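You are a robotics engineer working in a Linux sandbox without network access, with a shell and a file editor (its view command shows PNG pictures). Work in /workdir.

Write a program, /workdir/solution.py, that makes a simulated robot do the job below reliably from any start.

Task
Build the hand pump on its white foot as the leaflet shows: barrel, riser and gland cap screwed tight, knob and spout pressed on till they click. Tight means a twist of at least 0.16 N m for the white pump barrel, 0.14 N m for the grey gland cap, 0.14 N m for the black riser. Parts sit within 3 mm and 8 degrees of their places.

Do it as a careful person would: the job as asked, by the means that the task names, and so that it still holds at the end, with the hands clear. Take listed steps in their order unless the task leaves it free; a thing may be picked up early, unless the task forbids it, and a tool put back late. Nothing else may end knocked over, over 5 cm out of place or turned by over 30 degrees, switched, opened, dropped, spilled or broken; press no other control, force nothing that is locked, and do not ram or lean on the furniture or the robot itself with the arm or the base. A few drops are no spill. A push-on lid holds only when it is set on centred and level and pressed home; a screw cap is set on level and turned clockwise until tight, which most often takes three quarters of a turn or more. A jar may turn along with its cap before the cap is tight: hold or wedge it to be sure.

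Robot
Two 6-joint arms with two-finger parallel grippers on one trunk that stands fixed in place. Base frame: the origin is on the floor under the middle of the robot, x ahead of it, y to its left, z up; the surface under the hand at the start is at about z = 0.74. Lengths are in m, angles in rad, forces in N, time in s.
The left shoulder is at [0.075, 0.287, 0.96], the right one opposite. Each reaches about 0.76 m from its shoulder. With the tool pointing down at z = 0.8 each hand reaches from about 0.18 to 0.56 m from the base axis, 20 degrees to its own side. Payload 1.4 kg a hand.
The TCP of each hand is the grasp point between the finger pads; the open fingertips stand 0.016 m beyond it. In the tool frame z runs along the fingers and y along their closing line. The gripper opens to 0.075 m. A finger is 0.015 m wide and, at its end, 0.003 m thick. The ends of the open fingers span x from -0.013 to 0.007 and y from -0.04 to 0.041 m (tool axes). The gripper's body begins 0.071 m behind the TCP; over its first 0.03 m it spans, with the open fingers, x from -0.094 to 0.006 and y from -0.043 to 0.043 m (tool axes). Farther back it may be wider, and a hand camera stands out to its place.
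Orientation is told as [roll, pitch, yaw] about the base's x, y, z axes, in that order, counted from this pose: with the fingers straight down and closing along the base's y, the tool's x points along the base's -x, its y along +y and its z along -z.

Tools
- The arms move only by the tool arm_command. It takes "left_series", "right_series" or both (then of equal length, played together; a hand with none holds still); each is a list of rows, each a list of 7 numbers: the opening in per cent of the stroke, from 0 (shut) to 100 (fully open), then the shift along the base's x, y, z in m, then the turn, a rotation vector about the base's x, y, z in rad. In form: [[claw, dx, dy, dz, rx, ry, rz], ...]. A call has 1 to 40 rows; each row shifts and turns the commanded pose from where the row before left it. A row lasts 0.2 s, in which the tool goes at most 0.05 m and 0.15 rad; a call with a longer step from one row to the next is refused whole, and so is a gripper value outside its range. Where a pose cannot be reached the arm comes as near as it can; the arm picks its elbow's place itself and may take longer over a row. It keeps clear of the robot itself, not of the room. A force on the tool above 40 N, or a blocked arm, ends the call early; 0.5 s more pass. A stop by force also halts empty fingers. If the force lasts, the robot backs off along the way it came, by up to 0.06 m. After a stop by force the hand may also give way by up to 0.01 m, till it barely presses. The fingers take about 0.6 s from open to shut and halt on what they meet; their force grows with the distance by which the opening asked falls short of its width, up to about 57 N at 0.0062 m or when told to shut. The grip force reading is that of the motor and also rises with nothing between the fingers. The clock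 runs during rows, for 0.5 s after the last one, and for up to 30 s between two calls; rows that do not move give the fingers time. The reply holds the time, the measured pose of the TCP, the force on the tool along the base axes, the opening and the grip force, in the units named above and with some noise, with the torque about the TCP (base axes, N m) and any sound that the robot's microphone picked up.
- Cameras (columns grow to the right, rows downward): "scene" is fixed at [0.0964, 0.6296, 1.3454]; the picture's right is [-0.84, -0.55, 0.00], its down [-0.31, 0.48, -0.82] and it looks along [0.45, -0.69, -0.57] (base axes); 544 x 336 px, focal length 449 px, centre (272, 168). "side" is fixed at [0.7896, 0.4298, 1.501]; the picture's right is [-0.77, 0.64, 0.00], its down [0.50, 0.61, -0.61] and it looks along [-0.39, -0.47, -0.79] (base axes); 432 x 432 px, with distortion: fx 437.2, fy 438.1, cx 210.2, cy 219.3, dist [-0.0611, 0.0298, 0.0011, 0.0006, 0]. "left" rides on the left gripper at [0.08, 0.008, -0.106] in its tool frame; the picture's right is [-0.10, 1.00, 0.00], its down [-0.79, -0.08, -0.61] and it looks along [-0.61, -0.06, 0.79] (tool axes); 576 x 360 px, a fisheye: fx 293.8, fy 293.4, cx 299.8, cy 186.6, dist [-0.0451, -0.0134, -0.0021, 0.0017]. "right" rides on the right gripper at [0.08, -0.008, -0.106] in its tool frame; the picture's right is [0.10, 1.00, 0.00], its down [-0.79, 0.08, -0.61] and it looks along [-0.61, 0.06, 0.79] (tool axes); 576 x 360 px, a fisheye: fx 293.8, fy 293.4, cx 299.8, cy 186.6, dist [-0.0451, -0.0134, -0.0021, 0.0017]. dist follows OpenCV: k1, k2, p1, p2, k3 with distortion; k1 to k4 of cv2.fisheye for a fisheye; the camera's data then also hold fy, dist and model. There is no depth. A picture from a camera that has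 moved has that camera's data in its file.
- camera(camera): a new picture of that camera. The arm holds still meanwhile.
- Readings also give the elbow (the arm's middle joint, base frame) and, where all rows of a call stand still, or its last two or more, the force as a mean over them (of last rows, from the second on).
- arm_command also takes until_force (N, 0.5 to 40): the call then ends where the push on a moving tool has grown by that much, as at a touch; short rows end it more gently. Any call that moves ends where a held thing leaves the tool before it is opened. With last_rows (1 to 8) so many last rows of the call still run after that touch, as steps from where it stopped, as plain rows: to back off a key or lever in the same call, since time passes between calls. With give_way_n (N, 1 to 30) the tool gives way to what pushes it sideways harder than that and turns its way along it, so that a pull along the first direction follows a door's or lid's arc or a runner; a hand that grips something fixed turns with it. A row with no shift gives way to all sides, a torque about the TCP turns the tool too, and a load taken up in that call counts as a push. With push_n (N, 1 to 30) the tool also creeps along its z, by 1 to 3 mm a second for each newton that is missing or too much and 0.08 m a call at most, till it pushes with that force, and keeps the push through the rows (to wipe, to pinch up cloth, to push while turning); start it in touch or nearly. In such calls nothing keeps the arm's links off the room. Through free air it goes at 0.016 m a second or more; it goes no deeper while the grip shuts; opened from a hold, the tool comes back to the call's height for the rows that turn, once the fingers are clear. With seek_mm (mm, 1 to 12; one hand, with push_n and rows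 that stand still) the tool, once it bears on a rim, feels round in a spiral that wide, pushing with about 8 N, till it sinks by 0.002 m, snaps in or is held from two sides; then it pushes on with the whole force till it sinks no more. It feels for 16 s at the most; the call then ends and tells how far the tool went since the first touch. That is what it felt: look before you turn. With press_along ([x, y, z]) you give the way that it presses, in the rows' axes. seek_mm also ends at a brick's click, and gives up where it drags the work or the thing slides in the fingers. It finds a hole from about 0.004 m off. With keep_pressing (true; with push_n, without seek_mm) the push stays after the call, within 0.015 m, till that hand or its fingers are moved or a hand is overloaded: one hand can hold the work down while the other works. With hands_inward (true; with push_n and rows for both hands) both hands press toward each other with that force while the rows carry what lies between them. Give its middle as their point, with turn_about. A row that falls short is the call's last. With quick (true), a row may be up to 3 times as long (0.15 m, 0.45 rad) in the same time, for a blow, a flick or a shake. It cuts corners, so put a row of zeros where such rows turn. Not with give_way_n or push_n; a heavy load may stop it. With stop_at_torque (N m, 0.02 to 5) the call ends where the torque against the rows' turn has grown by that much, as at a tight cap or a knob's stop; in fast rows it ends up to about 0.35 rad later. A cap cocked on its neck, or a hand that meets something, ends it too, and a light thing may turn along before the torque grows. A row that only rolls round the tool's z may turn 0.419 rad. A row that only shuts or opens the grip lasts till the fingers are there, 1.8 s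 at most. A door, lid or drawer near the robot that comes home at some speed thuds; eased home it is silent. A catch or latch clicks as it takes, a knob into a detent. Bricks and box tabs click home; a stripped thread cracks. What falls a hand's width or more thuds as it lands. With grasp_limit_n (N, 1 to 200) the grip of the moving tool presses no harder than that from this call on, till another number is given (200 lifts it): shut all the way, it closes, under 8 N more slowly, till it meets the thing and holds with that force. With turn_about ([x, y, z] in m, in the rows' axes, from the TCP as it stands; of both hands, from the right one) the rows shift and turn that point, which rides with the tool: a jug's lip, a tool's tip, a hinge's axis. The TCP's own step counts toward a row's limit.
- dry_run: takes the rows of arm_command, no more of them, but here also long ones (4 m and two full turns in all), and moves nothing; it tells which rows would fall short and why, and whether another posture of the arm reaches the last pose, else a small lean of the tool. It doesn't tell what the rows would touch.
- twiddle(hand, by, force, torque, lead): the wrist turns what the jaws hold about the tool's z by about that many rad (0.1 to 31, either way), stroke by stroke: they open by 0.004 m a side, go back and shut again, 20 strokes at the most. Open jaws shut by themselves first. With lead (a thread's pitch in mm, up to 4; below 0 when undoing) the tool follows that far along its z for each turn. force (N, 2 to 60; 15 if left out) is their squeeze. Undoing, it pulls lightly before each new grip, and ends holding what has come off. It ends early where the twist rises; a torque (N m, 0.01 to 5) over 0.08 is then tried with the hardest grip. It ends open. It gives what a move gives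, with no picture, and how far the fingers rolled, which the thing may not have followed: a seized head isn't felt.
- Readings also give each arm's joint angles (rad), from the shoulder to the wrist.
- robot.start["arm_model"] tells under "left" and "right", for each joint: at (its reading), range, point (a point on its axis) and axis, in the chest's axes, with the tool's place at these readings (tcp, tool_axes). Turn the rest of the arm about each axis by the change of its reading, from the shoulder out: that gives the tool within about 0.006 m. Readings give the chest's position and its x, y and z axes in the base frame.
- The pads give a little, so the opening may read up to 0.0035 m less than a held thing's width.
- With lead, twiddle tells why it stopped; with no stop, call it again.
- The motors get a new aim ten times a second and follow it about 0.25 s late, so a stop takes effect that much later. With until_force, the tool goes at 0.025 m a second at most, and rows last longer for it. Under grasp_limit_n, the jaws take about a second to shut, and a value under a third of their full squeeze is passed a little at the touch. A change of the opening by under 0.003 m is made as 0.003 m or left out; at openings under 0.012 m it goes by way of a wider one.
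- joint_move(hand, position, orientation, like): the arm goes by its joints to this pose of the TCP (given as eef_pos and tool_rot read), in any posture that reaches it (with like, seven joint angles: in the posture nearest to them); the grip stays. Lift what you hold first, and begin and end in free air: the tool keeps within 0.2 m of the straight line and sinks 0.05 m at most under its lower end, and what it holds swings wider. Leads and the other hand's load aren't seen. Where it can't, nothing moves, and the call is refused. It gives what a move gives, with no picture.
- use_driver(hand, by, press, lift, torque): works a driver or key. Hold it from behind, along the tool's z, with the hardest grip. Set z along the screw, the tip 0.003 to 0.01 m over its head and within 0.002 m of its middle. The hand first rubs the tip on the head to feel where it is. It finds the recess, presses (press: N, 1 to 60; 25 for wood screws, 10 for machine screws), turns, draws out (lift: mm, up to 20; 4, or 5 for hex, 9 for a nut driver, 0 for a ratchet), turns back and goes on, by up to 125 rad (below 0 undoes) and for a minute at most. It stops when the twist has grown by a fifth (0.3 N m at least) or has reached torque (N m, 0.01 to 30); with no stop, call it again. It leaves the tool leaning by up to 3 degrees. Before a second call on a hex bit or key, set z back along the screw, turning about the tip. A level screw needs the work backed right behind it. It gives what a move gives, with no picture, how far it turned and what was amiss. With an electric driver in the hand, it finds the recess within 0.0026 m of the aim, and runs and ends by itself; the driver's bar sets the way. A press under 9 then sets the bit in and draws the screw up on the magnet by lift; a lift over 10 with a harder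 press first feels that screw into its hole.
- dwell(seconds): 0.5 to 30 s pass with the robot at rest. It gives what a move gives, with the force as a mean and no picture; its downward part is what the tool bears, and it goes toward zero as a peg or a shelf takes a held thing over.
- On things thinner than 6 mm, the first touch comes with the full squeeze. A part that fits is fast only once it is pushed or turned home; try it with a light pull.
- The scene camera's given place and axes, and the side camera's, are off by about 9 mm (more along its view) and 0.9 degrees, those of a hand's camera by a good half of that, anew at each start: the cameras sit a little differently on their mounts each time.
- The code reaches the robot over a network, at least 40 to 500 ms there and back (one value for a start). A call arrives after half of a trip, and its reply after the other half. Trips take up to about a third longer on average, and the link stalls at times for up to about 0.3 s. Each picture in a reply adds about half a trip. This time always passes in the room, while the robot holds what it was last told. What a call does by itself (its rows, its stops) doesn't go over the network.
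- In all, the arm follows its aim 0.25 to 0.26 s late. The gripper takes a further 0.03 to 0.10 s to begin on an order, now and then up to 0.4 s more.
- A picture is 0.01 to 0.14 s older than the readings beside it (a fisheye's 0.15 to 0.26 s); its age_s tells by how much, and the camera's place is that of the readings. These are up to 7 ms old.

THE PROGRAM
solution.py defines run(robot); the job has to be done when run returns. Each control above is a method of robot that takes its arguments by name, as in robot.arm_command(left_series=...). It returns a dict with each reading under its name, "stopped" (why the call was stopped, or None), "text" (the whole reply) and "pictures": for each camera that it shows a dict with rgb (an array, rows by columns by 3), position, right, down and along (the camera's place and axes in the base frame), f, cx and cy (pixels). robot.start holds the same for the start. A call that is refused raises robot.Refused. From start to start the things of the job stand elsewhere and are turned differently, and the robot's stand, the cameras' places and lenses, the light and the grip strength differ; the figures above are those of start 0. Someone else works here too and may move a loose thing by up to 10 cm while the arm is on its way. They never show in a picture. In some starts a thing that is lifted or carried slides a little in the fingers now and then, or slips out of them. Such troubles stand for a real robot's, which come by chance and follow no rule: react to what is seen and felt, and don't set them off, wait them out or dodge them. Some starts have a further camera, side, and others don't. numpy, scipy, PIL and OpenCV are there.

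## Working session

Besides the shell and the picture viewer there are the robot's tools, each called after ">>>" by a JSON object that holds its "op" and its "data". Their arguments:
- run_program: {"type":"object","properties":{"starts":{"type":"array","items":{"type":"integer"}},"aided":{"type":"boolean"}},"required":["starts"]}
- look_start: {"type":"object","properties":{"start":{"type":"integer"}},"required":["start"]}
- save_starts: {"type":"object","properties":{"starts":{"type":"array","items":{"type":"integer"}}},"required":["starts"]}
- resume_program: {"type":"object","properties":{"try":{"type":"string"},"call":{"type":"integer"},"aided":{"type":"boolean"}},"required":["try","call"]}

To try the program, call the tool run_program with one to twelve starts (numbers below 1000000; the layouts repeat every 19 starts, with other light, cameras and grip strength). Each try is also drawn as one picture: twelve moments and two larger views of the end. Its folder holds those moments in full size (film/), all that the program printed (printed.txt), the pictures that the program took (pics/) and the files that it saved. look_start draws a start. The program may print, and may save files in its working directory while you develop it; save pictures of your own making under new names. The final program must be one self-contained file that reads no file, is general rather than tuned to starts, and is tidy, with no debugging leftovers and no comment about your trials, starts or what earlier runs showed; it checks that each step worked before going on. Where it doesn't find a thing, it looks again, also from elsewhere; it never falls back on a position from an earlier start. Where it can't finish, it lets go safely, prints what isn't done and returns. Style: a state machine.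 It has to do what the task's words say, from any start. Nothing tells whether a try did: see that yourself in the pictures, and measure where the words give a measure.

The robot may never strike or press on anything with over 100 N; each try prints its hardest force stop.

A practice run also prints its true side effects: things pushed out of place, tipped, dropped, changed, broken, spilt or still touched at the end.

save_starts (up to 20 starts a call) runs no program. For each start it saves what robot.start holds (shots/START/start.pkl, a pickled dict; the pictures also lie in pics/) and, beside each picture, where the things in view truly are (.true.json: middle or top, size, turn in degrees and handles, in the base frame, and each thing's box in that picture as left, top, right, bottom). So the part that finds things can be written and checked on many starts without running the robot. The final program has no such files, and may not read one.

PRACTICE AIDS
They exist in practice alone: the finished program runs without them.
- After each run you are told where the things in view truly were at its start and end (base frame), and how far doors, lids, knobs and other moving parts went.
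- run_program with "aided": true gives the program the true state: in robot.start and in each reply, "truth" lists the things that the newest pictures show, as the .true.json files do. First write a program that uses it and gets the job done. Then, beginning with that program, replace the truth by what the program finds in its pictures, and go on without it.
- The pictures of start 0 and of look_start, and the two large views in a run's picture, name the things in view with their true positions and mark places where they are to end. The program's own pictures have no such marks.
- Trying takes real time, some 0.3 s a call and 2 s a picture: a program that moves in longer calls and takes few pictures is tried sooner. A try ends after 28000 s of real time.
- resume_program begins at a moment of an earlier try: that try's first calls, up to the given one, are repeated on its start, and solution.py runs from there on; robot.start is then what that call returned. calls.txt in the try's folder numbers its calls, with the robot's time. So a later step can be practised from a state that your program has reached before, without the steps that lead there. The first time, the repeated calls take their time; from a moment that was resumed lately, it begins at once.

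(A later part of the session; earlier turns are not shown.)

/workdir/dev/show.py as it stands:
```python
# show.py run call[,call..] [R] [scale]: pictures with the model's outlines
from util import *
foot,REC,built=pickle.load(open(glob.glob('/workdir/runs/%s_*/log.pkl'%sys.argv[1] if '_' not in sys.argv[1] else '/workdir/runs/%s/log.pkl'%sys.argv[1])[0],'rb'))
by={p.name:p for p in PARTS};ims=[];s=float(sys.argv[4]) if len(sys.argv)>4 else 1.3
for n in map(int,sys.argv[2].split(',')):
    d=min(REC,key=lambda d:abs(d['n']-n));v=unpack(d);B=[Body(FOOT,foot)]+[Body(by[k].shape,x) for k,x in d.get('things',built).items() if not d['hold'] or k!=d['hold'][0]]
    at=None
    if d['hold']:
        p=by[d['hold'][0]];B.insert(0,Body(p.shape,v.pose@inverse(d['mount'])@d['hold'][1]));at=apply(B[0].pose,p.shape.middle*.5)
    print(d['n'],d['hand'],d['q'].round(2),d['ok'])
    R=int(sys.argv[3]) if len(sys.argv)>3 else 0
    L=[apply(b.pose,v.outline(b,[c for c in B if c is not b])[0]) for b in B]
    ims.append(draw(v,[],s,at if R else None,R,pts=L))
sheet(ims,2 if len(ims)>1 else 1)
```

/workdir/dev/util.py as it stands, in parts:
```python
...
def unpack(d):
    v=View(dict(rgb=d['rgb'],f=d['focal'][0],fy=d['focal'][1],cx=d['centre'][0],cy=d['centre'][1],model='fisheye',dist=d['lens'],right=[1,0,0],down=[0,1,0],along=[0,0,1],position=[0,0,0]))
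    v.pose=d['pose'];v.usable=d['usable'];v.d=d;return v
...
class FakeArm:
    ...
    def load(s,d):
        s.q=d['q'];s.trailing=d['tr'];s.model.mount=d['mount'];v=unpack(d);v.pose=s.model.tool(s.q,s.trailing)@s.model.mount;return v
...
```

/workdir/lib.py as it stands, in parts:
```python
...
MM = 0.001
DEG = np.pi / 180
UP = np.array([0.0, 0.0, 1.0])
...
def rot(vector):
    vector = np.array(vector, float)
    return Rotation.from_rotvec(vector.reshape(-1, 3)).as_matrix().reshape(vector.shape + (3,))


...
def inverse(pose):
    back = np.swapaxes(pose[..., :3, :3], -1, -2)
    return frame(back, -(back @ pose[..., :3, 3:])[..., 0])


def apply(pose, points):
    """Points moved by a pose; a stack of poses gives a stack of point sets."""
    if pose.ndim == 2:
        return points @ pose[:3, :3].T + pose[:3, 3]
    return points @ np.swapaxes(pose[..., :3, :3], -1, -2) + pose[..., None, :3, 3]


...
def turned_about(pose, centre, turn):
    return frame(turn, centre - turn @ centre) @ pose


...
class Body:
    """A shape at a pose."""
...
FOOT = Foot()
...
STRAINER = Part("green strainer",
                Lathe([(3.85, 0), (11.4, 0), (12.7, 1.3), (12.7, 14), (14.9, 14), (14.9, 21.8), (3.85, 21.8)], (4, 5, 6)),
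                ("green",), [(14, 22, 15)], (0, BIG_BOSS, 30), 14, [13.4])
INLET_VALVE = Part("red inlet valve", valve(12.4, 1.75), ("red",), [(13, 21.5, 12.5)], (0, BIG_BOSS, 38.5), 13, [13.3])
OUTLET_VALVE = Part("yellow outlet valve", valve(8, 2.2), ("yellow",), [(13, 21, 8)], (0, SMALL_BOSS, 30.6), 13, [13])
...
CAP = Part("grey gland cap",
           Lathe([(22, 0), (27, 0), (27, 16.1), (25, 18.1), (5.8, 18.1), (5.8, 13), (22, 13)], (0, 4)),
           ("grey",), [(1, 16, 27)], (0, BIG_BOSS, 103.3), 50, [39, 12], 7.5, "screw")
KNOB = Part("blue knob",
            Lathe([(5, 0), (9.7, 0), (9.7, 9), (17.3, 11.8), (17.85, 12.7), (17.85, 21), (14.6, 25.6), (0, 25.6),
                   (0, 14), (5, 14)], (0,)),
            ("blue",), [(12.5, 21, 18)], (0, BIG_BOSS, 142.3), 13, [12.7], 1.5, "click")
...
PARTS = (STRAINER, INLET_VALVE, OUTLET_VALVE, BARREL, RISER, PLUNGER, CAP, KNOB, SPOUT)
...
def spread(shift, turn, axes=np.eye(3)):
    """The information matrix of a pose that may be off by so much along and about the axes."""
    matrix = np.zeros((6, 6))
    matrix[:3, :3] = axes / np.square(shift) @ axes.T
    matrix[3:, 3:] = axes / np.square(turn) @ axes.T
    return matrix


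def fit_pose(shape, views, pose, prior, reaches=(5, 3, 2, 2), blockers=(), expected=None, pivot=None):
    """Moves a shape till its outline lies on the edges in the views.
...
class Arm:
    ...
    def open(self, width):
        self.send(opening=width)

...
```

>>> {"op": "run_program", "data": {"starts": [2,48,50,51,52,53]}}

```text
start 2: the program ran to its end; ended at 2352 s after 915 calls; force stops 0; side effects: none; picture: runs/037_start2/film.png
truly, at the start (base frame, m): green strainer middle [0.589, 0.021, 0.751], turned 178.0 degrees; red inlet valve middle [0.538, -0.233, 0.751], turned 53.0 degrees; yellow outlet valve middle [0.297, -0.117, 0.751], turned 31.0 degrees; pump plunger middle [0.687, -0.165, 0.782], turned 155.0 degrees; white pump barrel middle [0.384, -0.055, 0.764], turned -128.0 degrees; black riser middle [0.394, -0.253, 0.757], turned -149.0 degrees; grey gland cap middle [0.527, 0.049, 0.749], turned -46.0 degrees; blue pump knob middle [0.659, 0.086, 0.753], turned 115.0 degrees; swivel spout middle [0.427, -0.345, 0.748], turned 101.0 degrees; black dust cap middle [0.134, -0.368, 0.75], turned -135.0 degrees; round charger middle [0.187, -0.428, 0.757], turned -135.0 degrees; battery voltmeter middle [0.24, -0.481, 0.754], turned -135.0 degrees; leaflet middle [0.626, -0.448, 0.873], turned -129.0 degrees
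truly, at the end (base frame, m): green strainer middle [0.501, -0.12, 0.781], turned 163.0 degrees; red inlet valve middle [0.501, -0.12, 0.79], turned 80.0 degrees; yellow outlet valve middle [0.442, -0.181, 0.782], turned 0.0 degrees; pump plunger middle [0.503, -0.12, 0.853], turned 160.0 degrees; white pump barrel middle [0.502, -0.12, 0.813], turned -178.0 degrees; black riser middle [0.442, -0.18, 0.796], turned -83.0 degrees; grey gland cap middle [0.502, -0.12, 0.852], turned -57.0 degrees; blue pump knob middle [0.503, -0.12, 0.896], turned 82.0 degrees; swivel spout middle [0.427, -0.166, 0.854], turned -134.0 degrees; battery voltmeter middle [0.24, -0.481, 0.754], turned -135.0 degrees; round charger middle [0.187, -0.428, 0.757], turned -135.0 degrees; leaflet middle [0.626, -0.448, 0.873], turned -129.0 degrees; black dust cap middle [0.134, -0.368, 0.75], turned -135.0 degrees; blue blade fuse middle [0.028, -0.445, 0.754], turned -135.0 degrees; leaflet middle [0.268, -0.763, 0.873], turned -135.0 degrees; switch panel fascia middle [0.064, -0.601, 0.782], turned -135.0 degrees

start 48: the program ran to its end; ended at 2834 s after 969 calls; force stops 0; side effects: none; picture: runs/037_start48/film.png
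truly, at the start (base frame, m): green strainer middle [0.478, 0.181, 0.751], turned -125.0 degrees; red inlet valve middle [0.361, -0.202, 0.751], turned 127.0 degrees; yellow outlet valve middle [0.566, -0.277, 0.751], turned -45.0 degrees; pump plunger middle [0.631, -0.072, 0.782], turned 137.0 degrees; white pump barrel middle [0.652, 0.088, 0.764], turned -28.0 degrees; black riser middle [0.535, 0.004, 0.757], turned 93.0 degrees; grey gland cap middle [0.373, -0.046, 0.749], turned -130.0 degrees; blue pump knob middle [0.406, 0.045, 0.753], turned 102.0 degrees; swivel spout middle [0.578, -0.108, 0.748], turned -99.0 degrees
truly, at the end (base frame, m): red inlet valve middle [0.489, -0.081, 0.79], turned -15.0 degrees; yellow outlet valve middle [0.49, -0.165, 0.782], turned 91.0 degrees; pump plunger middle [0.491, -0.08, 0.853], turned 136.0 degrees; white pump barrel middle [0.49, -0.08, 0.813], turned 31.0 degrees; black riser middle [0.49, -0.165, 0.796], turned -84.0 degrees; grey gland cap middle [0.49, -0.08, 0.852], turned -133.0 degrees; blue pump knob middle [0.491, -0.08, 0.896], turned 89.0 degrees; swivel spout middle [0.469, -0.166, 0.854], turned -88.0 degrees; black dust cap middle [0.405, -0.515, 0.75], turned -90.0 degrees; round charger middle [0.485, -0.52, 0.757], turned -90.0 degrees; red blade fuse middle [0.385, -0.597, 0.754], turned -90.0 degrees; battery voltmeter middle [0.56, -0.52, 0.754], turned -90.0 degrees; blue blade fuse middle [0.385, -0.645, 0.754], turned -90.0 degrees; orange blade fuse middle [0.385, -0.693, 0.754], turned -90.0 degrees

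start 50: the program ran to its end; ended at 2130 s after 780 calls; force stops 0; side effects: none; picture: runs/037_start50/film.png
truly, at the start (base frame, m): green strainer middle [0.326, 0.199, 0.751], turned -123.0 degrees; red inlet valve middle [0.37, 0.047, 0.751], turned -2.0 degrees; yellow outlet valve middle [0.371, 0.116, 0.751], turned -24.0 degrees; pump plunger middle [0.413, 0.238, 0.782], turned 143.0 degrees; white pump barrel middle [0.462, 0.379, 0.764], turned -176.0 degrees; black riser middle [0.536, -0.032, 0.757], turned -177.0 degrees; grey gland cap middle [0.521, 0.305, 0.749], turned -8.0 degrees; blue pump knob middle [0.604, 0.268, 0.753], turned 113.0 degrees; swivel spout middle [0.547, -0.166, 0.748], turned 5.0 degrees; black dust cap middle [0.405, -0.265, 0.75], turned -90.0 degrees; round charger middle [0.485, -0.27, 0.757], turned -90.0 degrees; red blade fuse middle [0.385, -0.347, 0.754], turned -90.0 degrees; battery voltmeter middle [0.56, -0.27, 0.754], turned -90.0 degrees; blue blade fuse middle [0.385, -0.395, 0.754], turned -90.0 degrees
truly, at the end (base frame, m): green strainer middle [0.489, 0.17, 0.781], turned -120.0 degrees; red inlet valve middle [0.49, 0.17, 0.79], turned 10.0 degrees; yellow outlet valve middle [0.49, 0.085, 0.782], turned -82.0 degrees; pump plunger middle [0.49, 0.17, 0.853], turned 143.0 degrees; white pump barrel middle [0.49, 0.17, 0.813], turned -120.0 degrees; black riser middle [0.49, 0.085, 0.796], turned -134.0 degrees; grey gland cap middle [0.49, 0.17, 0.852], turned -23.0 degrees; blue pump knob middle [0.49, 0.17, 0.896], turned 97.0 degrees; swivel spout middle [0.469, 0.086, 0.854], turned -92.0 degrees; blue blade fuse middle [0.385, -0.395, 0.754], turned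 -90.0 degrees; red blade fuse middle [0.385, -0.347, 0.754], turned -90.0 degrees; orange blade fuse middle [0.385, -0.443, 0.754], turned -90.0 degrees; black dust cap middle [0.405, -0.265, 0.75], turned -90.0 degrees; round charger middle [0.485, -0.27, 0.757], turned -90.0 degrees; switch panel fascia middle [0.52, -0.48, 0.782], turned -90.0 degrees; battery voltmeter middle [0.56, -0.27, 0.754], turned -90.0 degrees

start 51: the program ran to its end; ended at 1867 s after 804 calls; force stops 0; side effects: none; picture: runs/037_start51/film.png
truly, at the start (base frame, m): green strainer middle [0.534, -0.209, 0.751], turned 112.0 degrees; red inlet valve middle [0.654, -0.075, 0.751], turned -120.0 degrees; yellow outlet valve middle [0.578, -0.365, 0.751], turned 70.0 degrees; pump plunger middle [0.451, -0.042, 0.782], turned -66.0 degrees; white pump barrel middle [0.65, 0.079, 0.764], turned -102.0 degrees; black riser middle [0.612, -0.205, 0.757], turned 148.0 degrees; grey gland cap middle [0.5, 0.167, 0.749], turned -91.0 degrees; blue pump knob middle [0.453, 0.238, 0.753], turned 27.0 degrees; swivel spout middle [0.368, -0.313, 0.746], turned 117.0 degrees; black dust cap middle [0.455, -0.415, 0.75], turned -90.0 degrees; round charger middle [0.535, -0.42, 0.757], turned -90.0 degrees; red blade fuse middle [0.435, -0.497, 0.754], turned -90.0 degrees; blue blade fuse middle [0.435, -0.545, 0.754], turned -90.0 degrees; battery voltmeter middle [0.61, -0.42, 0.754], turned -90.0 degrees
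truly, at the end (base frame, m): green strainer middle [0.539, 0.019, 0.781], turned 121.0 degrees; red inlet valve middle [0.54, 0.019, 0.79], turned -106.0 degrees; yellow outlet valve middle [0.54, -0.065, 0.782], turned 111.0 degrees; pump plunger middle [0.54, 0.02, 0.853], turned -52.0 degrees; white pump barrel middle [0.54, 0.02, 0.813], turned -23.0 degrees; black riser middle [0.54, -0.065, 0.796], turned 125.0 degrees; grey gland cap middle [0.54, 0.02, 0.852], turned -106.0 degrees; blue pump knob middle [0.54, 0.02, 0.896], turned 10.0 degrees; swivel spout middle [0.519, -0.066, 0.854], turned -87.0 degrees; black dust cap middle [0.455, -0.415, 0.75], turned -90.0 degrees; red blade fuse middle [0.435, -0.497, 0.754], turned -90.0 degrees; blue blade fuse middle [0.435, -0.545, 0.754], turned -90.0 degrees; round charger middle [0.535, -0.42, 0.757], turned -90.0 degrees; orange blade fuse middle [0.435, -0.593, 0.754], turned -90.0 degrees; battery voltmeter middle [0.61, -0.42, 0.754], turned -90.0 degrees; switch panel fascia middle [0.57, -0.63, 0.782], turned -90.0 degrees

start 52: the program ran to its end; ended at 1768 s after 769 calls; force stops 0; side effects: none; picture: runs/037_start52/film.png
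truly, at the start (base frame, m): green strainer middle [0.35, 0.399, 0.751], turned -105.0 degrees; red inlet valve middle [0.536, -0.201, 0.751], turned -128.0 degrees; yellow outlet valve middle [0.465, -0.137, 0.751], turned 96.0 degrees; pump plunger middle [0.491, 0.331, 0.782], turned 21.0 degrees; white pump barrel middle [0.637, 0.181, 0.764], turned 139.0 degrees; black riser middle [0.541, -0.093, 0.757], turned -148.0 degrees; grey gland cap middle [0.395, 0.069, 0.749], turned 43.0 degrees; blue pump knob middle [0.38, 0.342, 0.753], turned 98.0 degrees; swivel spout middle [0.383, -0.229, 0.748], turned -52.0 degrees; black dust cap middle [0.405, -0.315, 0.75], turned -90.0 degrees; round charger middle [0.485, -0.32, 0.757], turned -90.0 degrees; red blade fuse middle [0.385, -0.397, 0.754], turned -90.0 degrees
truly, at the end (base frame, m): green strainer middle [0.49, 0.12, 0.781], turned 152.0 degrees; red inlet valve middle [0.49, 0.121, 0.79], turned -18.0 degrees; yellow outlet valve middle [0.49, 0.035, 0.782], turned 114.0 degrees; pump plunger middle [0.49, 0.12, 0.853], turned -6.0 degrees; white pump barrel middle [0.49, 0.12, 0.813], turned -135.0 degrees; black riser middle [0.49, 0.035, 0.796], turned -107.0 degrees; grey gland cap middle [0.49, 0.12, 0.852], turned 46.0 degrees; blue pump knob middle [0.49, 0.12, 0.896], turned 73.0 degrees; swivel spout middle [0.469, 0.036, 0.854], turned -92.0 degrees; red blade fuse middle [0.385, -0.397, 0.754], turned -90.0 degrees; blue blade fuse middle [0.385, -0.445, 0.754], turned -90.0 degrees; black dust cap middle [0.405, -0.315, 0.75], turned -90.0 degrees; orange blade fuse middle [0.385, -0.493, 0.754], turned -90.0 degrees; round charger middle [0.485, -0.32, 0.757], turned -90.0 degrees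; switch panel fascia middle [0.52, -0.53, 0.782], turned -90.0 degrees; battery voltmeter middle [0.56, -0.32, 0.754], turned -90.0 degrees

start 53: the program ran to its end; ended at 2075 s after 810 calls; force stops 0; side effects: none; picture: runs/037_start53/film.png
truly, at the start (base frame, m): green strainer middle [0.505, 0.284, 0.751], turned 20.0 degrees; red inlet valve middle [0.582, 0.044, 0.751], turned -175.0 degrees; yellow outlet valve middle [0.331, 0.031, 0.751], turned 40.0 degrees; pump plunger middle [0.349, 0.105, 0.782], turned -158.0 degrees; white pump barrel middle [0.612, 0.308, 0.764], turned 168.0 degrees; black riser middle [0.588, 0.129, 0.757], turned 77.0 degrees; grey gland cap middle [0.523, 0.409, 0.749], turned -70.0 degrees; blue pump knob middle [0.443, 0.284, 0.753], turned -12.0 degrees; swivel spout middle [0.638, -0.077, 0.748], turned 119.0 degrees; black dust cap middle [0.405, -0.265, 0.75], turned -90.0 degrees; round charger middle [0.485, -0.27, 0.757], turned -90.0 degrees; red blade fuse middle [0.385, -0.347, 0.754], turned -90.0 degrees; battery voltmeter middle [0.56, -0.27, 0.754], turned -90.0 degrees; blue blade fuse middle [0.385, -0.395, 0.754], turned -90.0 degrees
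truly, at the end (base frame, m): green strainer middle [0.49, 0.17, 0.781], turned -26.0 degrees; red inlet valve middle [0.49, 0.17, 0.79], turned -159.0 degrees; yellow outlet valve middle [0.491, 0.085, 0.782], turned 86.0 degrees; pump plunger middle [0.49, 0.17, 0.853], turned -140.0 degrees; white pump barrel middle [0.49, 0.17, 0.813], turned -116.0 degrees; black riser middle [0.49, 0.085, 0.796], turned 166.0 degrees; grey gland cap middle [0.49, 0.17, 0.852], turned -99.0 degrees; blue pump knob middle [0.49, 0.17, 0.896], turned -26.0 degrees; swivel spout middle [0.469, 0.086, 0.854], turned -93.0 degrees; red blade fuse middle [0.385, -0.347, 0.754], turned -90.0 degrees; blue blade fuse middle [0.385, -0.395, 0.754], turned -90.0 degrees; orange blade fuse middle [0.385, -0.443, 0.754], turned -90.0 degrees; black dust cap middle [0.405, -0.265, 0.75], turned -90.0 degrees; round charger middle [0.485, -0.27, 0.757], turned -90.0 degrees; switch panel fascia middle [0.52, -0.48, 0.782], turned -90.0 degrees; battery voltmeter middle [0.56, -0.27, 0.754], turned -90.0 degrees
```

```bash
cd /workdir && python dev/sm.py 037
```

```text
037_start2 .74 .79 .73 .79 .76 .67 .64 .61 #0 p1 #1 p1 #2 p1 #3a hunt:spout 0.60 #3b #3c #3d #3e #3f [139 it is no longer there] hunt:False False [181 it wasn't found] hunt:False False [226 it wasn't found] hunt:barrel 0.49 p1 s12 #4 p1 s12 #5 p1 #6 p2 s12 #7 p1 b b *snap #8 p1 *snap END todo 0
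037_start48 .76 .82 .74 .82 .68 .65 .68 .50 .52 #0 p1 #1 [82 it is no longer there] hunt:valve 0.73 dn p1 #2 p1 [212 it isn't home] hunt:valve 0.49 dn [269 it is no longer there] hunt:valve 0.78 p1 #3a #3b #3c #3d #3e #3f dn p1 s12 #4 dn p1 s12 #5 p1 #6 p3 s12 #7 p1 *snap #8 [892 no grasp takes it to its pla] hunt:spout 0.50 p1 swivel s1 [955 it isn't home] *snap END todo 0
037_start50 .75 .75 .81 .80 .80 .67 .68 .72 .53 #0 p2 #1 dn p1 #2 p1 #3a #3b #3c #3d #3e #3f [155 it is no longer there] hunt:barrel 0.67 p1 s12 #4 p1 s12 #5 p1 #6 p6 s12 #7 p1 *snap #8 dn p1 *snap END todo 0
037_start51 .78 .82 .73 .82 .70 .67 .64 .73 .53 #0 p1 #1 p1 #2 p1 #3a #3b #3c #3d #3e #3f dn [148 it is no longer there] hunt:barrel 0.76 p1 s12 #4 [325 it is no longer there] hunt:riser 0.64 p1 s12 #5 p1 #6 p3 s12 #7 p1 b *snap #8 p3 swivel s1 [772 it isn't home] swivel s1 [788 it isn't home] *snap END todo 0
037_start52 .71 .85 .76 .82 .79 .69 .72 .70 .58 #0 [60 no free way for the arm] p1 #1 p1 #2 p1 #3a #3b #3c #3d #3e #3f p1 s5 <216 the held thing left t> s1 [217 the hand was stopped in a st] [223 it isn't home] s8 #4 p1 s12 #5 p1 #6 p3 s12 #7 p1 *snap #8 dn p1 *snap END todo 0
037_start53 .76 .84 .76 .82 .81 .71 .67 .62 .51 #0 p1 #1 p1 #2 p1 #3a #3b #3c #3d #3e #3f p1 s12 #4 p1 s12 #5 p1 #6 p5 s12 #7 p1 *snap #8 <695 the held thing left t> [696 it slipped out] hunt:spout 0.58 [713 no grasp takes it to its pla] hunt:spout 0.66 dn p1 [777 the fingers met something] [789 the fingers met something] *snap END todo 0
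```

```bash
cd /workdir && seg(){ awk -v a=$2 -v b=$3 '{n=substr($1,2)+0} n>=a&&n<=b' runs/$1/log.txt | grep -E -v '  in |settle|push' | cut -c1-120; echo ======; }; seg 037_start2 136 250; seg 037_start48 165 285; seg 037_start53 755 800
```

```text
[137]   hunt spout 0.60 [ 411.55 -338.98  747.82]
[137] CK 3b
[137] CK 3c
[137] CK 3d
[137] CK 3e
[137] CK 3f
[137] APPROACH barrel  |r t-40 z39 ->seat
[139] TROUBLE it is no longer there
[139] RECOVER barrel 
[181]   hunt white barrel False False
[181] TROUBLE it wasn't found
[181] RECOVER barrel 
[226]   hunt white barrel False False
[226] TROUBLE it wasn't found
[226] RECOVER barrel 
======
[169]   hold 0.735 [ 1.2 -0.3 -2.2  1.9  0.6  1.6] foot [True, True]
[169]   lowest 1.5
[178]   straight [1.6 3.4 1.4]
[178] VERIFY valve 
[179]   built 0.85 26 [ 0.3 -0.1 37.4] [-0.3 -0.2] yaw -15
[181]   built 0.80 47 [ 0.1 -0.3 38.2] [-0.3 -0.1] yaw -15
[181] CK 2
[181] APPROACH valve  |r t0 z13 ->seat
[185]   straight [-1.8  0.1 -2.8]
[187]   straight [-2.  -0.4 -2.3]
[188]   straight [-4.3 -0.1 -2.5]
[189]   grip 38 15.3 37.4
[191]   hold 0.732 [ 1.5  0.  -2.9 -0.1 -8.4 -0.1] foot [False]
[191] SET_IN valve  |r t-2 z7 ->seat
[193]   hold 0.695 [-2.5  0.1  2.9  0.1 -3.4 -0.1] foot [True]
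[193] SET_IN valve  |r t-3 z11 ->seat
[195]   hold 0.683 [-0.2  0.1  0.   0.  -0.3  0. ] foot [True]
[195]   lowest 5.5
[204]   straight [-0.9  2.2  1.3]
[204] VERIFY valve 
[205]   built 0.07 29 [-0.2 -0.3 34.7] [ 0.  -0.1] yaw 30
[207]   built 0.05 63 [-0.  -0.4 31.3] [ 0.1 -0.2] yaw 30
[209]   built 0.07 49 [ 0.4 -0.4 25.5] [ 0.5 -0.3] yaw 30
[212]   built 0.07 49 [ 0.4 -0.4 25.5] [ 0.5 -0.3] yaw 30
[212] NOTE it isn't home
[248]   hunt yellow outlet valve 0.49 [ 609.17 -197.99  752.19]
[248] APPROACH valve  |r t140 z20 ->90(0.32,0.08) |l t60 z17 ->seat
[256]   grip 38 15.3 37
[257]   straight [-0.9 -3.9 -2.5]
[258]   hold 0.516 [ 0.8 -0.2  0.4 -0.4  0.6 -0.2] foot [True]
[258] SET_DOWN valve  |r t145 z20 ->90(0.32,0.08) |l t60 z17 ->seat
[260]   hold 0.495 [-0.3 -0.1  0.3 -0.2  1.1 -0.1] foot [True]
[266]   straight [-0.3  2.1 -1.3]
[266] APPROACH valve  |l t60 z17 ->seat
[269] TROUBLE it is no longer there
[269] RECOVER valve 
[275]   hunt yellow outlet valve 0.78 [347.7   88.03 748.02]
[275] APPROACH valve  |r t60 z17 ->seat
[284]   straight [-3.  -2.1  0.9]
======
[758]   hold 0.574 [-0.1 -0.1  0.4 -1.5  1.  -0.3] foot [False, True]
[758]   lowest 2
[758]   opening [ 1.   -1.68]
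[769] VERIFY spout 
[770]   built 0.63 123 [ 1.4 -0.2 66.8] [-1.4 -0.4] yaw 180
[772]   built 0.68 276 [ 0.7  0.2 68.7] [-1.3 -0.4] yaw -179
[772] PRESS spout 
[777]   straight [ 0.8 -4.3 -7.4]
[777] TROUBLE the fingers met something
[777] RECOVER spout 
[780]   straight [ 5.4  2.7 -8.4]
[780] VERIFY spout 
[781]   built 0.63 94 [-1.7  0.  64.4] [ 0.4 -0.2] yaw 179
[783]   built 0.63 232 [ 0.   0.5 65.9] [-1.7 -0.7] yaw -179
[783] PRESS spout 
[789]   straight [ 1.5  0.8 -7.1]
[789] TROUBLE the fingers met something
[789] RECOVER spout 
[792]   straight [ 3.9  2.2 -8.6]
[792] VERIFY spout 
[793]   built 0.67 99 [ 0.7 -0.6 66.9] [-2.5  0.5] yaw 180
[795]   built 0.65 242 [ 0.7 -0.2 67.5] [-2.4  0.1] yaw 180
[795] PRESS spout 
======
```

```bash
cd /workdir && python dev/show.py 037_start2 139,143,146,149 0 0.9
```

```text
139 right [ 0.68  0.43  2.26 -0.5   1.5  -0.06] True
143 right [0.6  1.06 0.91 1.24 1.57 1.49] True
145 right [ 0.7   0.78  1.44  0.67  1.41 -0.64] True
149 right [ 0.82  0.52  1.81  0.65  1.69 -0.29] True
```

View /workdir/v/a.png

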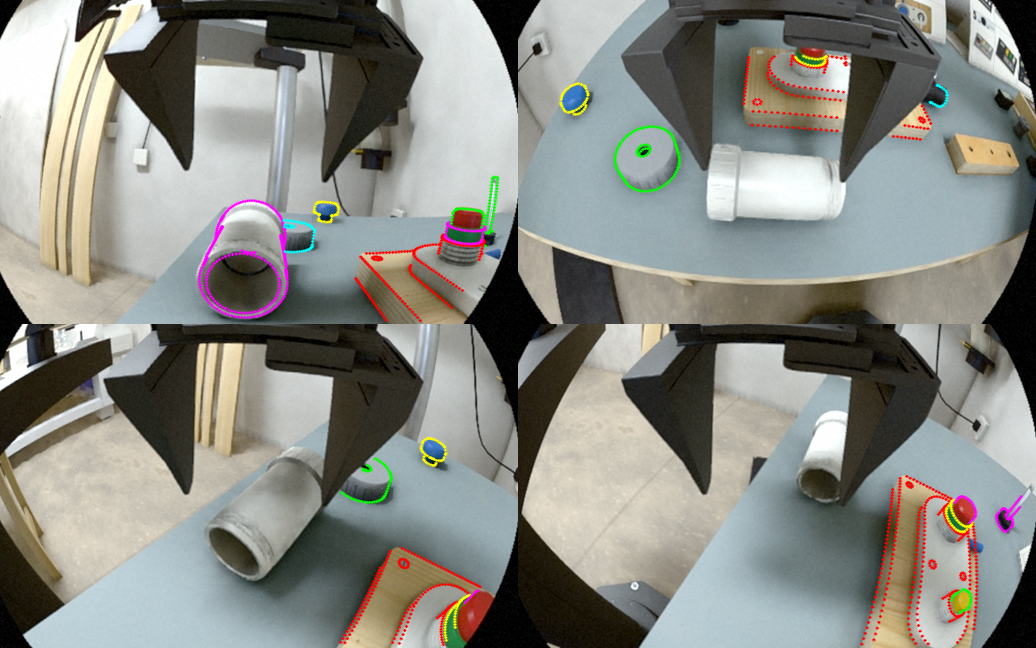

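```bash
cd /workdir && sed -n 1,44p src/55_colours.py; awk '{n=substr($1,2)+0} n>=195&&n<=204' runs/037_start48/log.txt | cut -c1-120; python dev/show.py 037_start48 191,193,195,205 75 2.6
```

```text
# ---------------------------------------------------------------------------- colours and free space

class Palette:
    """Sorts one camera's pixels into colour classes, judged against the white foot and the table."""

    def __init__(self):
        self.whites, self.tables = [], []

    def learn(self, view, foot, blockers):
        colours = log_colours(view)
        plate = np.vstack([line((x, -25 * MM, 29 * MM), (x, 15 * MM, 29 * MM), 12) for x in (-0.012, 0, 0.012)])
        around = np.vstack([circle(80) * [0.08 + k, 0.125 + k, 0] for k in np.arange(0, 0.08, 0.01)])
        for points, found in ((plate, self.whites), (around, self.tables)):
            placed = apply(foot, points)
            shown = view.shows(placed, blockers)
            if shown.mean() > 0.4:
                red, green, blue = colours[view.index(view.project(placed[shown]))].T
                tints = np.stack([red - green, blue - green], axis=1)[green < np.log(245)]
                if len(tints) > 10:
                    near = norm(tints[:, None] - tints[::3]) < 0.04
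                    found.append(tints[near[:, near.sum(axis=0).argmax()]].mean(axis=0))

    def sort(self, view):
        """Gives the view a map for each class, from 0 to 1."""
        table = np.median(self.tables, axis=0)
        white = np.median(self.whites, axis=0) if self.whites else table + [0.13, -0.04]
        gap = max(white[0] - table[0], 0.08)
        red, green, blue = np.moveaxis(log_colours(view) - np.float32([white[0], 0, white[1]]), -1, 0)
        redder, bluer = red - green + white[0] - table[0], blue - green + white[1] - table[1]
        tinted = (redder < 0.42 * gap) & (redder > -0.16) & (abs(bluer) < 0.11) & view.usable
        weights = tinted / (ndimage.uniform_filter(tinted.astype(np.float32), 5) + 1e-6) < 1.05
        typical = np.median(green[tinted & weights]) if (tinted & weights).sum() > 500 else np.median(green)
        light = green - typical
        bare = tinted & (light > -0.85) & (light < 0.6)
        bare = cv2.morphologyEx(cv2.medianBlur(bare.astype(np.uint8), 3), cv2.MORPH_OPEN, np.ones((4, 4), np.uint8))
        plain = (1 - bare) * ramp(np.hypot(red - green, blue - green), 0.26, 0.16)
        lit = ramp(np.maximum(np.maximum(red, green), blue) - typical, -1.1, -0.7)
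        classes = dict(table=bare, green=lit * ramp(green - np.maximum(red + 0.2, blue), 0.1, 0.22),
                       red=lit * ramp(red - np.maximum(green, blue), 0.4, 0.6),
                       blue=lit * ramp(blue - np.maximum(red, green - 0.35), 0.45, 0.6),
                       yellow=lit * ramp(np.minimum(red + 0.2, green) - blue, 0.7, 1.0) * ramp(red - green, 0.3, 0.2),
                       white=plain * ramp(light, 0.0, 0.3), black=ramp(light, -0.45, -0.8) * (1 - bare),
                       grey=plain * ramp(light, -1.0, -0.6) * ramp(light, 0.75, 0.5), metal=plain * ramp(light, -1.3, -0.7))
        view.classes = {name: (255 * share * view.usable).astype(np.uint8) for name, share in classes.items()}
[195]   hold 0.683 [-0.2  0.1  0.   0.  -0.3  0. ] foot [True]
[195]   lowest 5.5
[198]   settle [-0.7  0.2  1.8] [-0.4  0.2 50.1] [-0.   0.1]
[199]   in [ 1.7  1.  40.3] [-0.3  0. ]
[201]   push 4 [ 1.6  1.  39.5] [-0.2 -0.1] [ 0.1 -1.7  7.5]
[204]   straight [-0.9  2.2  1.3]
[204] VERIFY valve 
191 right [-0.04  1.09  0.83  1.18  1.56  1.24] False
193 right [ 0.43  0.98  1.04  1.18  1.68 -0.9 ] True
195 right [0.16 1.   0.98 1.23 1.39 0.91] True
205 right [0.15 1.01 0.82 1.39 1.39 0.9 ] True
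```

View /workdir/v/a.png

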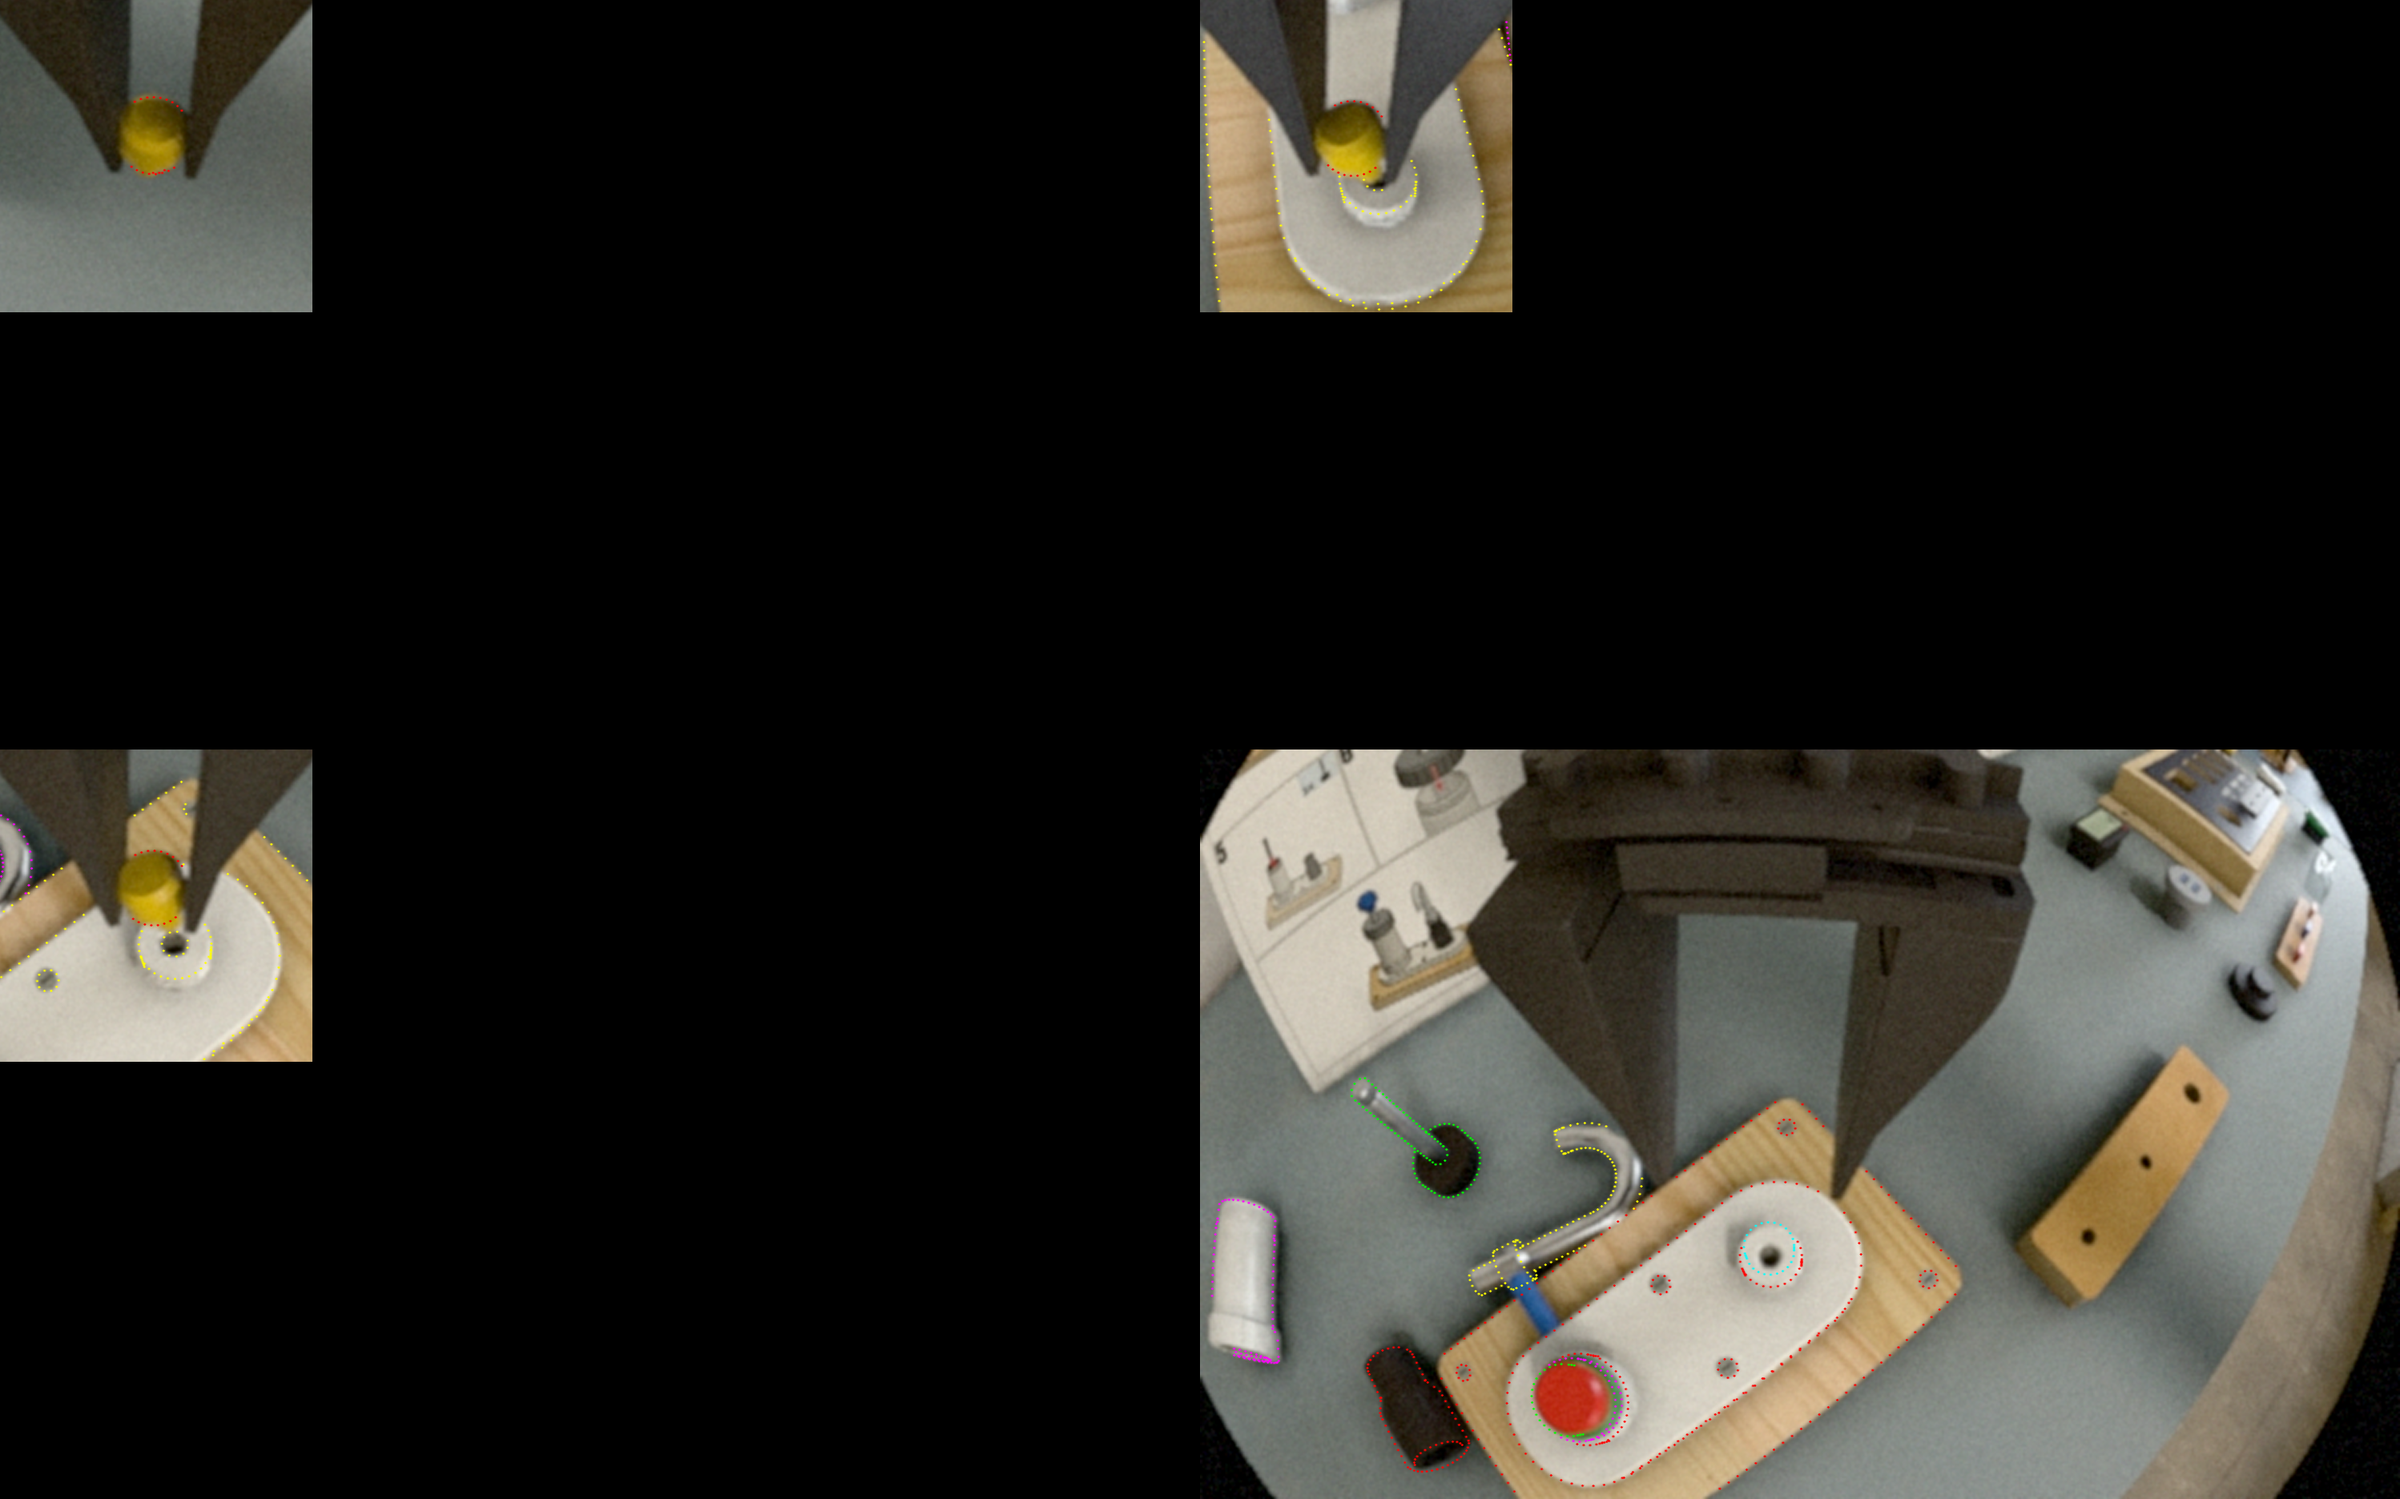

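```bash
cd /workdir && cat dev/util.py | head -40; sed -n 189,196p runs/037_start48/calls.txt | cut -c1-160; cat > dev/t.py <<'EOF'
import re,glob
# final offsets of set_in
seat={'strainer':30,'barrel':30.5,'riser':30.2,'plunger':70.8,'cap':103.3,'knob':142.3,'spout':66.3}
out={}
for f in sorted(glob.glob('/workdir/runs/03[257]*/log.txt')):
    part=None;ck=None;last=None;low=None
    for l in open(f):
        t=l.split(']',1)[-1].split()
        if not t: continue
        if t[0]=='CK': ck=t[1]
        if t[0]=='SET_IN': part=t[1];last=None
        if part and t[0]=='lowest': low=float(t[1])
        if part and t[0]=='in': last=None
        if part and t[0]=='push': last=float(re.findall(r'-?[\d.]+',l.split('push')[1].split(']')[0])[-1])
        if part and t[0] in('VERIFY','PRESS','TROUBLE'):
            s=seat.get(part,38.5 if ck=='1' else 30.6)
            if t[0]!='TROUBLE': out.setdefault(part+(ck if part=='valve' else ''),[]).append(None if last is None else round(last-s-low,1))
            part=None
for k,v in out.items(): print(k,v.count(None),sorted(x for x in v if x is not None))
EOF
python dev/t.py
```

```text
import sys;sys.path.insert(0,'/workdir')
from lib import *
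import pickle,time,glob,os
np.set_printoptions(precision=4,suppress=True,linewidth=170)
def pack(v,a=None,**k):
    d=dict(rgb=v.rgb,usable=v.usable,pose=v.pose,focal=v.focal,centre=v.centre,lens=v.lens,**k)
    if a: d.update(hand=a.hand,q=a.q,tr=a.trailing,mount=a.model.mount,width=a.width,tool=a.tool)
    return d
def unpack(d):
    v=View(dict(rgb=d['rgb'],f=d['focal'][0],fy=d['focal'][1],cx=d['centre'][0],cy=d['centre'][1],model='fisheye',dist=d['lens'],right=[1,0,0],down=[0,1,0],along=[0,0,1],position=[0,0,0]))
    v.pose=d['pose'];v.usable=d['usable'];v.d=d;return v
def draw(v,bodies,s=2,at=None,R=70,blockers=(),pts=()):
    im=cv2.resize((255*(v.rgb[...,::-1]/255.)**.75).astype(np.uint8),None,fx=s,fy=s,interpolation=cv2.INTER_CUBIC)
    L=[apply(b.pose,v.outline(b,blockers)[0]) for b in bodies]+list(pts)
    for P,c in zip(L,[(0,0,255),(0,255,255),(255,0,255),(0,255,0),(255,255,0)]*9):
        for u in (v.project(P)+.5)*s-.5: cv2.circle(im,(int(u[0]*16),int(u[1]*16)),13,c,-1,cv2.LINE_AA,4)
    if at is not None:
        u=np.rint(v.project(np.array(at))*s).astype(int);r=int(R*s);u=np.clip(u,0,[im.shape[1],im.shape[0]]);im=cv2.copyMakeBorder(im,r,r,r,r,0)[u[1]:u[1]+2*r,u[0]:u[0]+2*r]
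    return im[::-1,::-1].copy()
def sheet(ims,cols,f='/workdir/v/a.png'):
    H=max(i.shape[0] for i in ims);W=max(i.shape[1] for i in ims)
    ims=[cv2.copyMakeBorder(i,0,H-i.shape[0],0,W-i.shape[1],0) for i in ims]
    while len(ims)%cols: ims.append(ims[0]*0)
    cv2.imwrite(f,np.vstack([np.hstack(ims[i:i+cols]) for i in range(0,len(ims),cols)]))
class FakeArm:
    def __init__(s,h): s.hand=h;s.model=ArmModel(h)
    def load(s,d):
        s.q=d['q'];s.trailing=d['tr'];s.model.mount=d['mount'];v=unpack(d);v.pose=s.model.tool(s.q,s.trailing)@s.model.mount;return v
def plot(series,w=430,h=280,title=''):
    im=np.full((h,w,3),255,np.uint8);S=[np.asarray(s,float) for s in series];S=[s if s.ndim==2 else np.c_[np.arange(len(s)),s] for s in S]
    al=np.vstack(S);lo,hi=al.min(0),al.max(0)+1e-9;f=lambda p:np.rint(np.c_[35+(p[:,0]-lo[0])/(hi[0]-lo[0])*(w-40),h-15-(p[:,1]-lo[1])/(hi[1]-lo[1])*(h-25)]).astype(np.int32)
    for ax in (0,1):
        st=10**np.floor(np.log10((hi-lo)[ax]/2));st*=2 if (hi-lo)[ax]/st>10 else 1
        for t in np.arange(np.ceil(lo[ax]/st)*st,hi[ax],st):
            p=np.array([lo,hi]);p[:,ax]=t;u=f(p);cv2.line(im,tuple(u[0]),tuple(u[1]),(220,220,220));cv2.putText(im,'%g'%round(t,6),(0,u[0,1]+4) if ax else (u[0,0]-8,h-2),0,.35,(0,0,0))
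    for s,c in zip(S,[(200,0,0),(0,0,220),(0,150,0),(150,0,150),(0,140,200),(0,0,0)]*3):
        u=f(s);cv2.polylines(im,[u],False,c,1,cv2.LINE_AA)
        for p in u:cv2.circle(im,tuple(p),1,c,-1)
    cv2.putText(im,title,(40,12),0,.4,(0,0,0));return im
189 588.2 s arm_command
190 591.0 s arm_command
191 591.6 s camera
192 601.6 s arm_command
193 602.1 s camera
194 611.3 s arm_command
195 612.0 s camera
196 615.3 s arm_command
strainer 19 []
valve1 19 []
valve2 19 [3.4]
barrel 0 [-1.9, -1.2, -1.2, -1.2, -1.2, -1.1, -1.1, -1.0, -1.0, -0.9, -0.9, -0.8, -0.8, -0.7, -0.5, -0.2, -0.2, 0.0, 1.5]
riser 0 [-4.1, -3.3, -2.7, -1.9, -1.9, -1.4, -1.4, -1.3, -1.2, -1.1, -1.0, -0.8, -0.7, -0.6, -0.5, -0.3, 0.3, 0.7, 0.7]
plunger 18 []
cap 0 [-1.6, -1.5, -1.0, -0.8, -0.6, -0.5, -0.5, -0.5, -0.4, -0.3, -0.3, -0.2, -0.2, -0.1, 0.0, 0.2, 0.2, 0.5]
knob 0 [-2.6, -2.6, -2.3, -2.2, -2.0, -2.0, -1.8, -1.8, -1.7, -1.6, -1.5, -1.5, -1.5, -1.4, -1.4, -1.3, -1.1, 0.4]
spout 0 [-19.3, -3.8, -2.9, -2.5, -2.2, -2.0, -1.9, -1.8, -1.8, -1.7, -1.5, -1.4, -0.6, -0.4, -0.1, 0.1, 0.1]
```

```bash
cd /workdir && cat > dev/t.py <<'EOF'
from util import *
by={p.name:p for p in PARTS};n=0;t0=time.time()
for f in sorted(glob.glob('/workdir/runs/03[57]*/log.pkl')):
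    foot,REC,built=pickle.load(open(f,'rb'))
    for d in REC:
        if not d['hold'] or d['width']>.06: continue
        p=by[d['hold'][0]]
        if p not in (STRAINER,INLET_VALVE,OUTLET_VALVE,KNOB,CAP): continue
        v=unpack(d);to=d['mount']@inverse(v.pose);B=[Body(FOOT,to@foot)]+[Body(by[k].shape,to@x) for k,x in d['things'].items()];v.pose=d['mount'];views=[v]
        pose=d['hold'][1]
        axis, closing = pose[:3, 2], np.array([0.0, 1.0, 0.0])
        axes = np.stack([np.cross(closing, axis), closing, axis], axis=1)
        pivot = pose[:3, 3] + axis * ((UP * 6 * MM - pose[:3, 3]) @ axis)
        prior = spread([1.2 * MM, 0.5 * MM, 1.2 * MM], [0.8 * DEG, 2 * DEG, 3 * DEG], axes)
        fit = fit_pose(p.shape, views, pose, prior, (5, 3, 2, 2), B, pivot=pivot)
        band=apply(pose,UP*p.bands[0,:2].mean());R=[]
        for c in (-30,-20,-10,10,20,30):
            st=turned_about(pose,band,rot(axes[:,0]*c*DEG))
            r=fit_pose(p.shape,views,st,spread([1.5*MM,1*MM,1.5*MM],[4*DEG,4*DEG,3*DEG],axes),(5,3,2,2),B,pivot=band)
            R.append((r.support,r.count,np.arcsin(r.pose[1,2])/DEG))
        b=max(R);n+=1
        if b[0]>fit.support+.0 and abs(b[2])>6: print(f[14:26],d['n'],p.name,'%.2f %d -> %.2f %d %.0f'%(fit.support,fit.count,*b),'w %.1f'%(d['width']*1e3))
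        elif '48' in f and p is OUTLET_VALVE: print('   ',d['n'],'%.2f %d -> %.2f %d %.0f'%(fit.support,fit.count,*b),'w %.1f'%(d['width']*1e3))
print(n,time.time()-t0)
EOF
python dev/t.py
```

```text
035_start5/l 120 yellow outlet valve 0.78 21 -> 0.80 20 -10 w 14.5
037_start48/ 141 red inlet valve 0.52 44 -> 0.54 45 25 w 23.7
037_start48/ 143 red inlet valve 0.85 36 -> 0.86 36 -7 w 23.7
037_start48/ 145 red inlet valve 0.68 35 -> 0.71 36 -9 w 23.7
037_start48/ 168 red inlet valve 0.21 81 -> 0.32 80 -32 w 47.6
037_start48/ 191 yellow outlet valve 0.70 21 -> 0.80 22 -9 w 15.3
    193 0.70 18 -> 0.67 24 14 w 15.9
037_start48/ 195 yellow outlet valve 0.69 17 -> 0.70 23 13 w 15.9
037_start48/ 258 yellow outlet valve 0.51 54 -> 0.61 52 -41 w 15.3
037_start48/ 260 yellow outlet valve 0.49 54 -> 0.62 55 23 w 15.3
    288 0.70 41 -> 0.70 43 2 w 14.6
    290 0.66 44 -> 0.74 42 1 w 14.6
138 9.380730628967285
```

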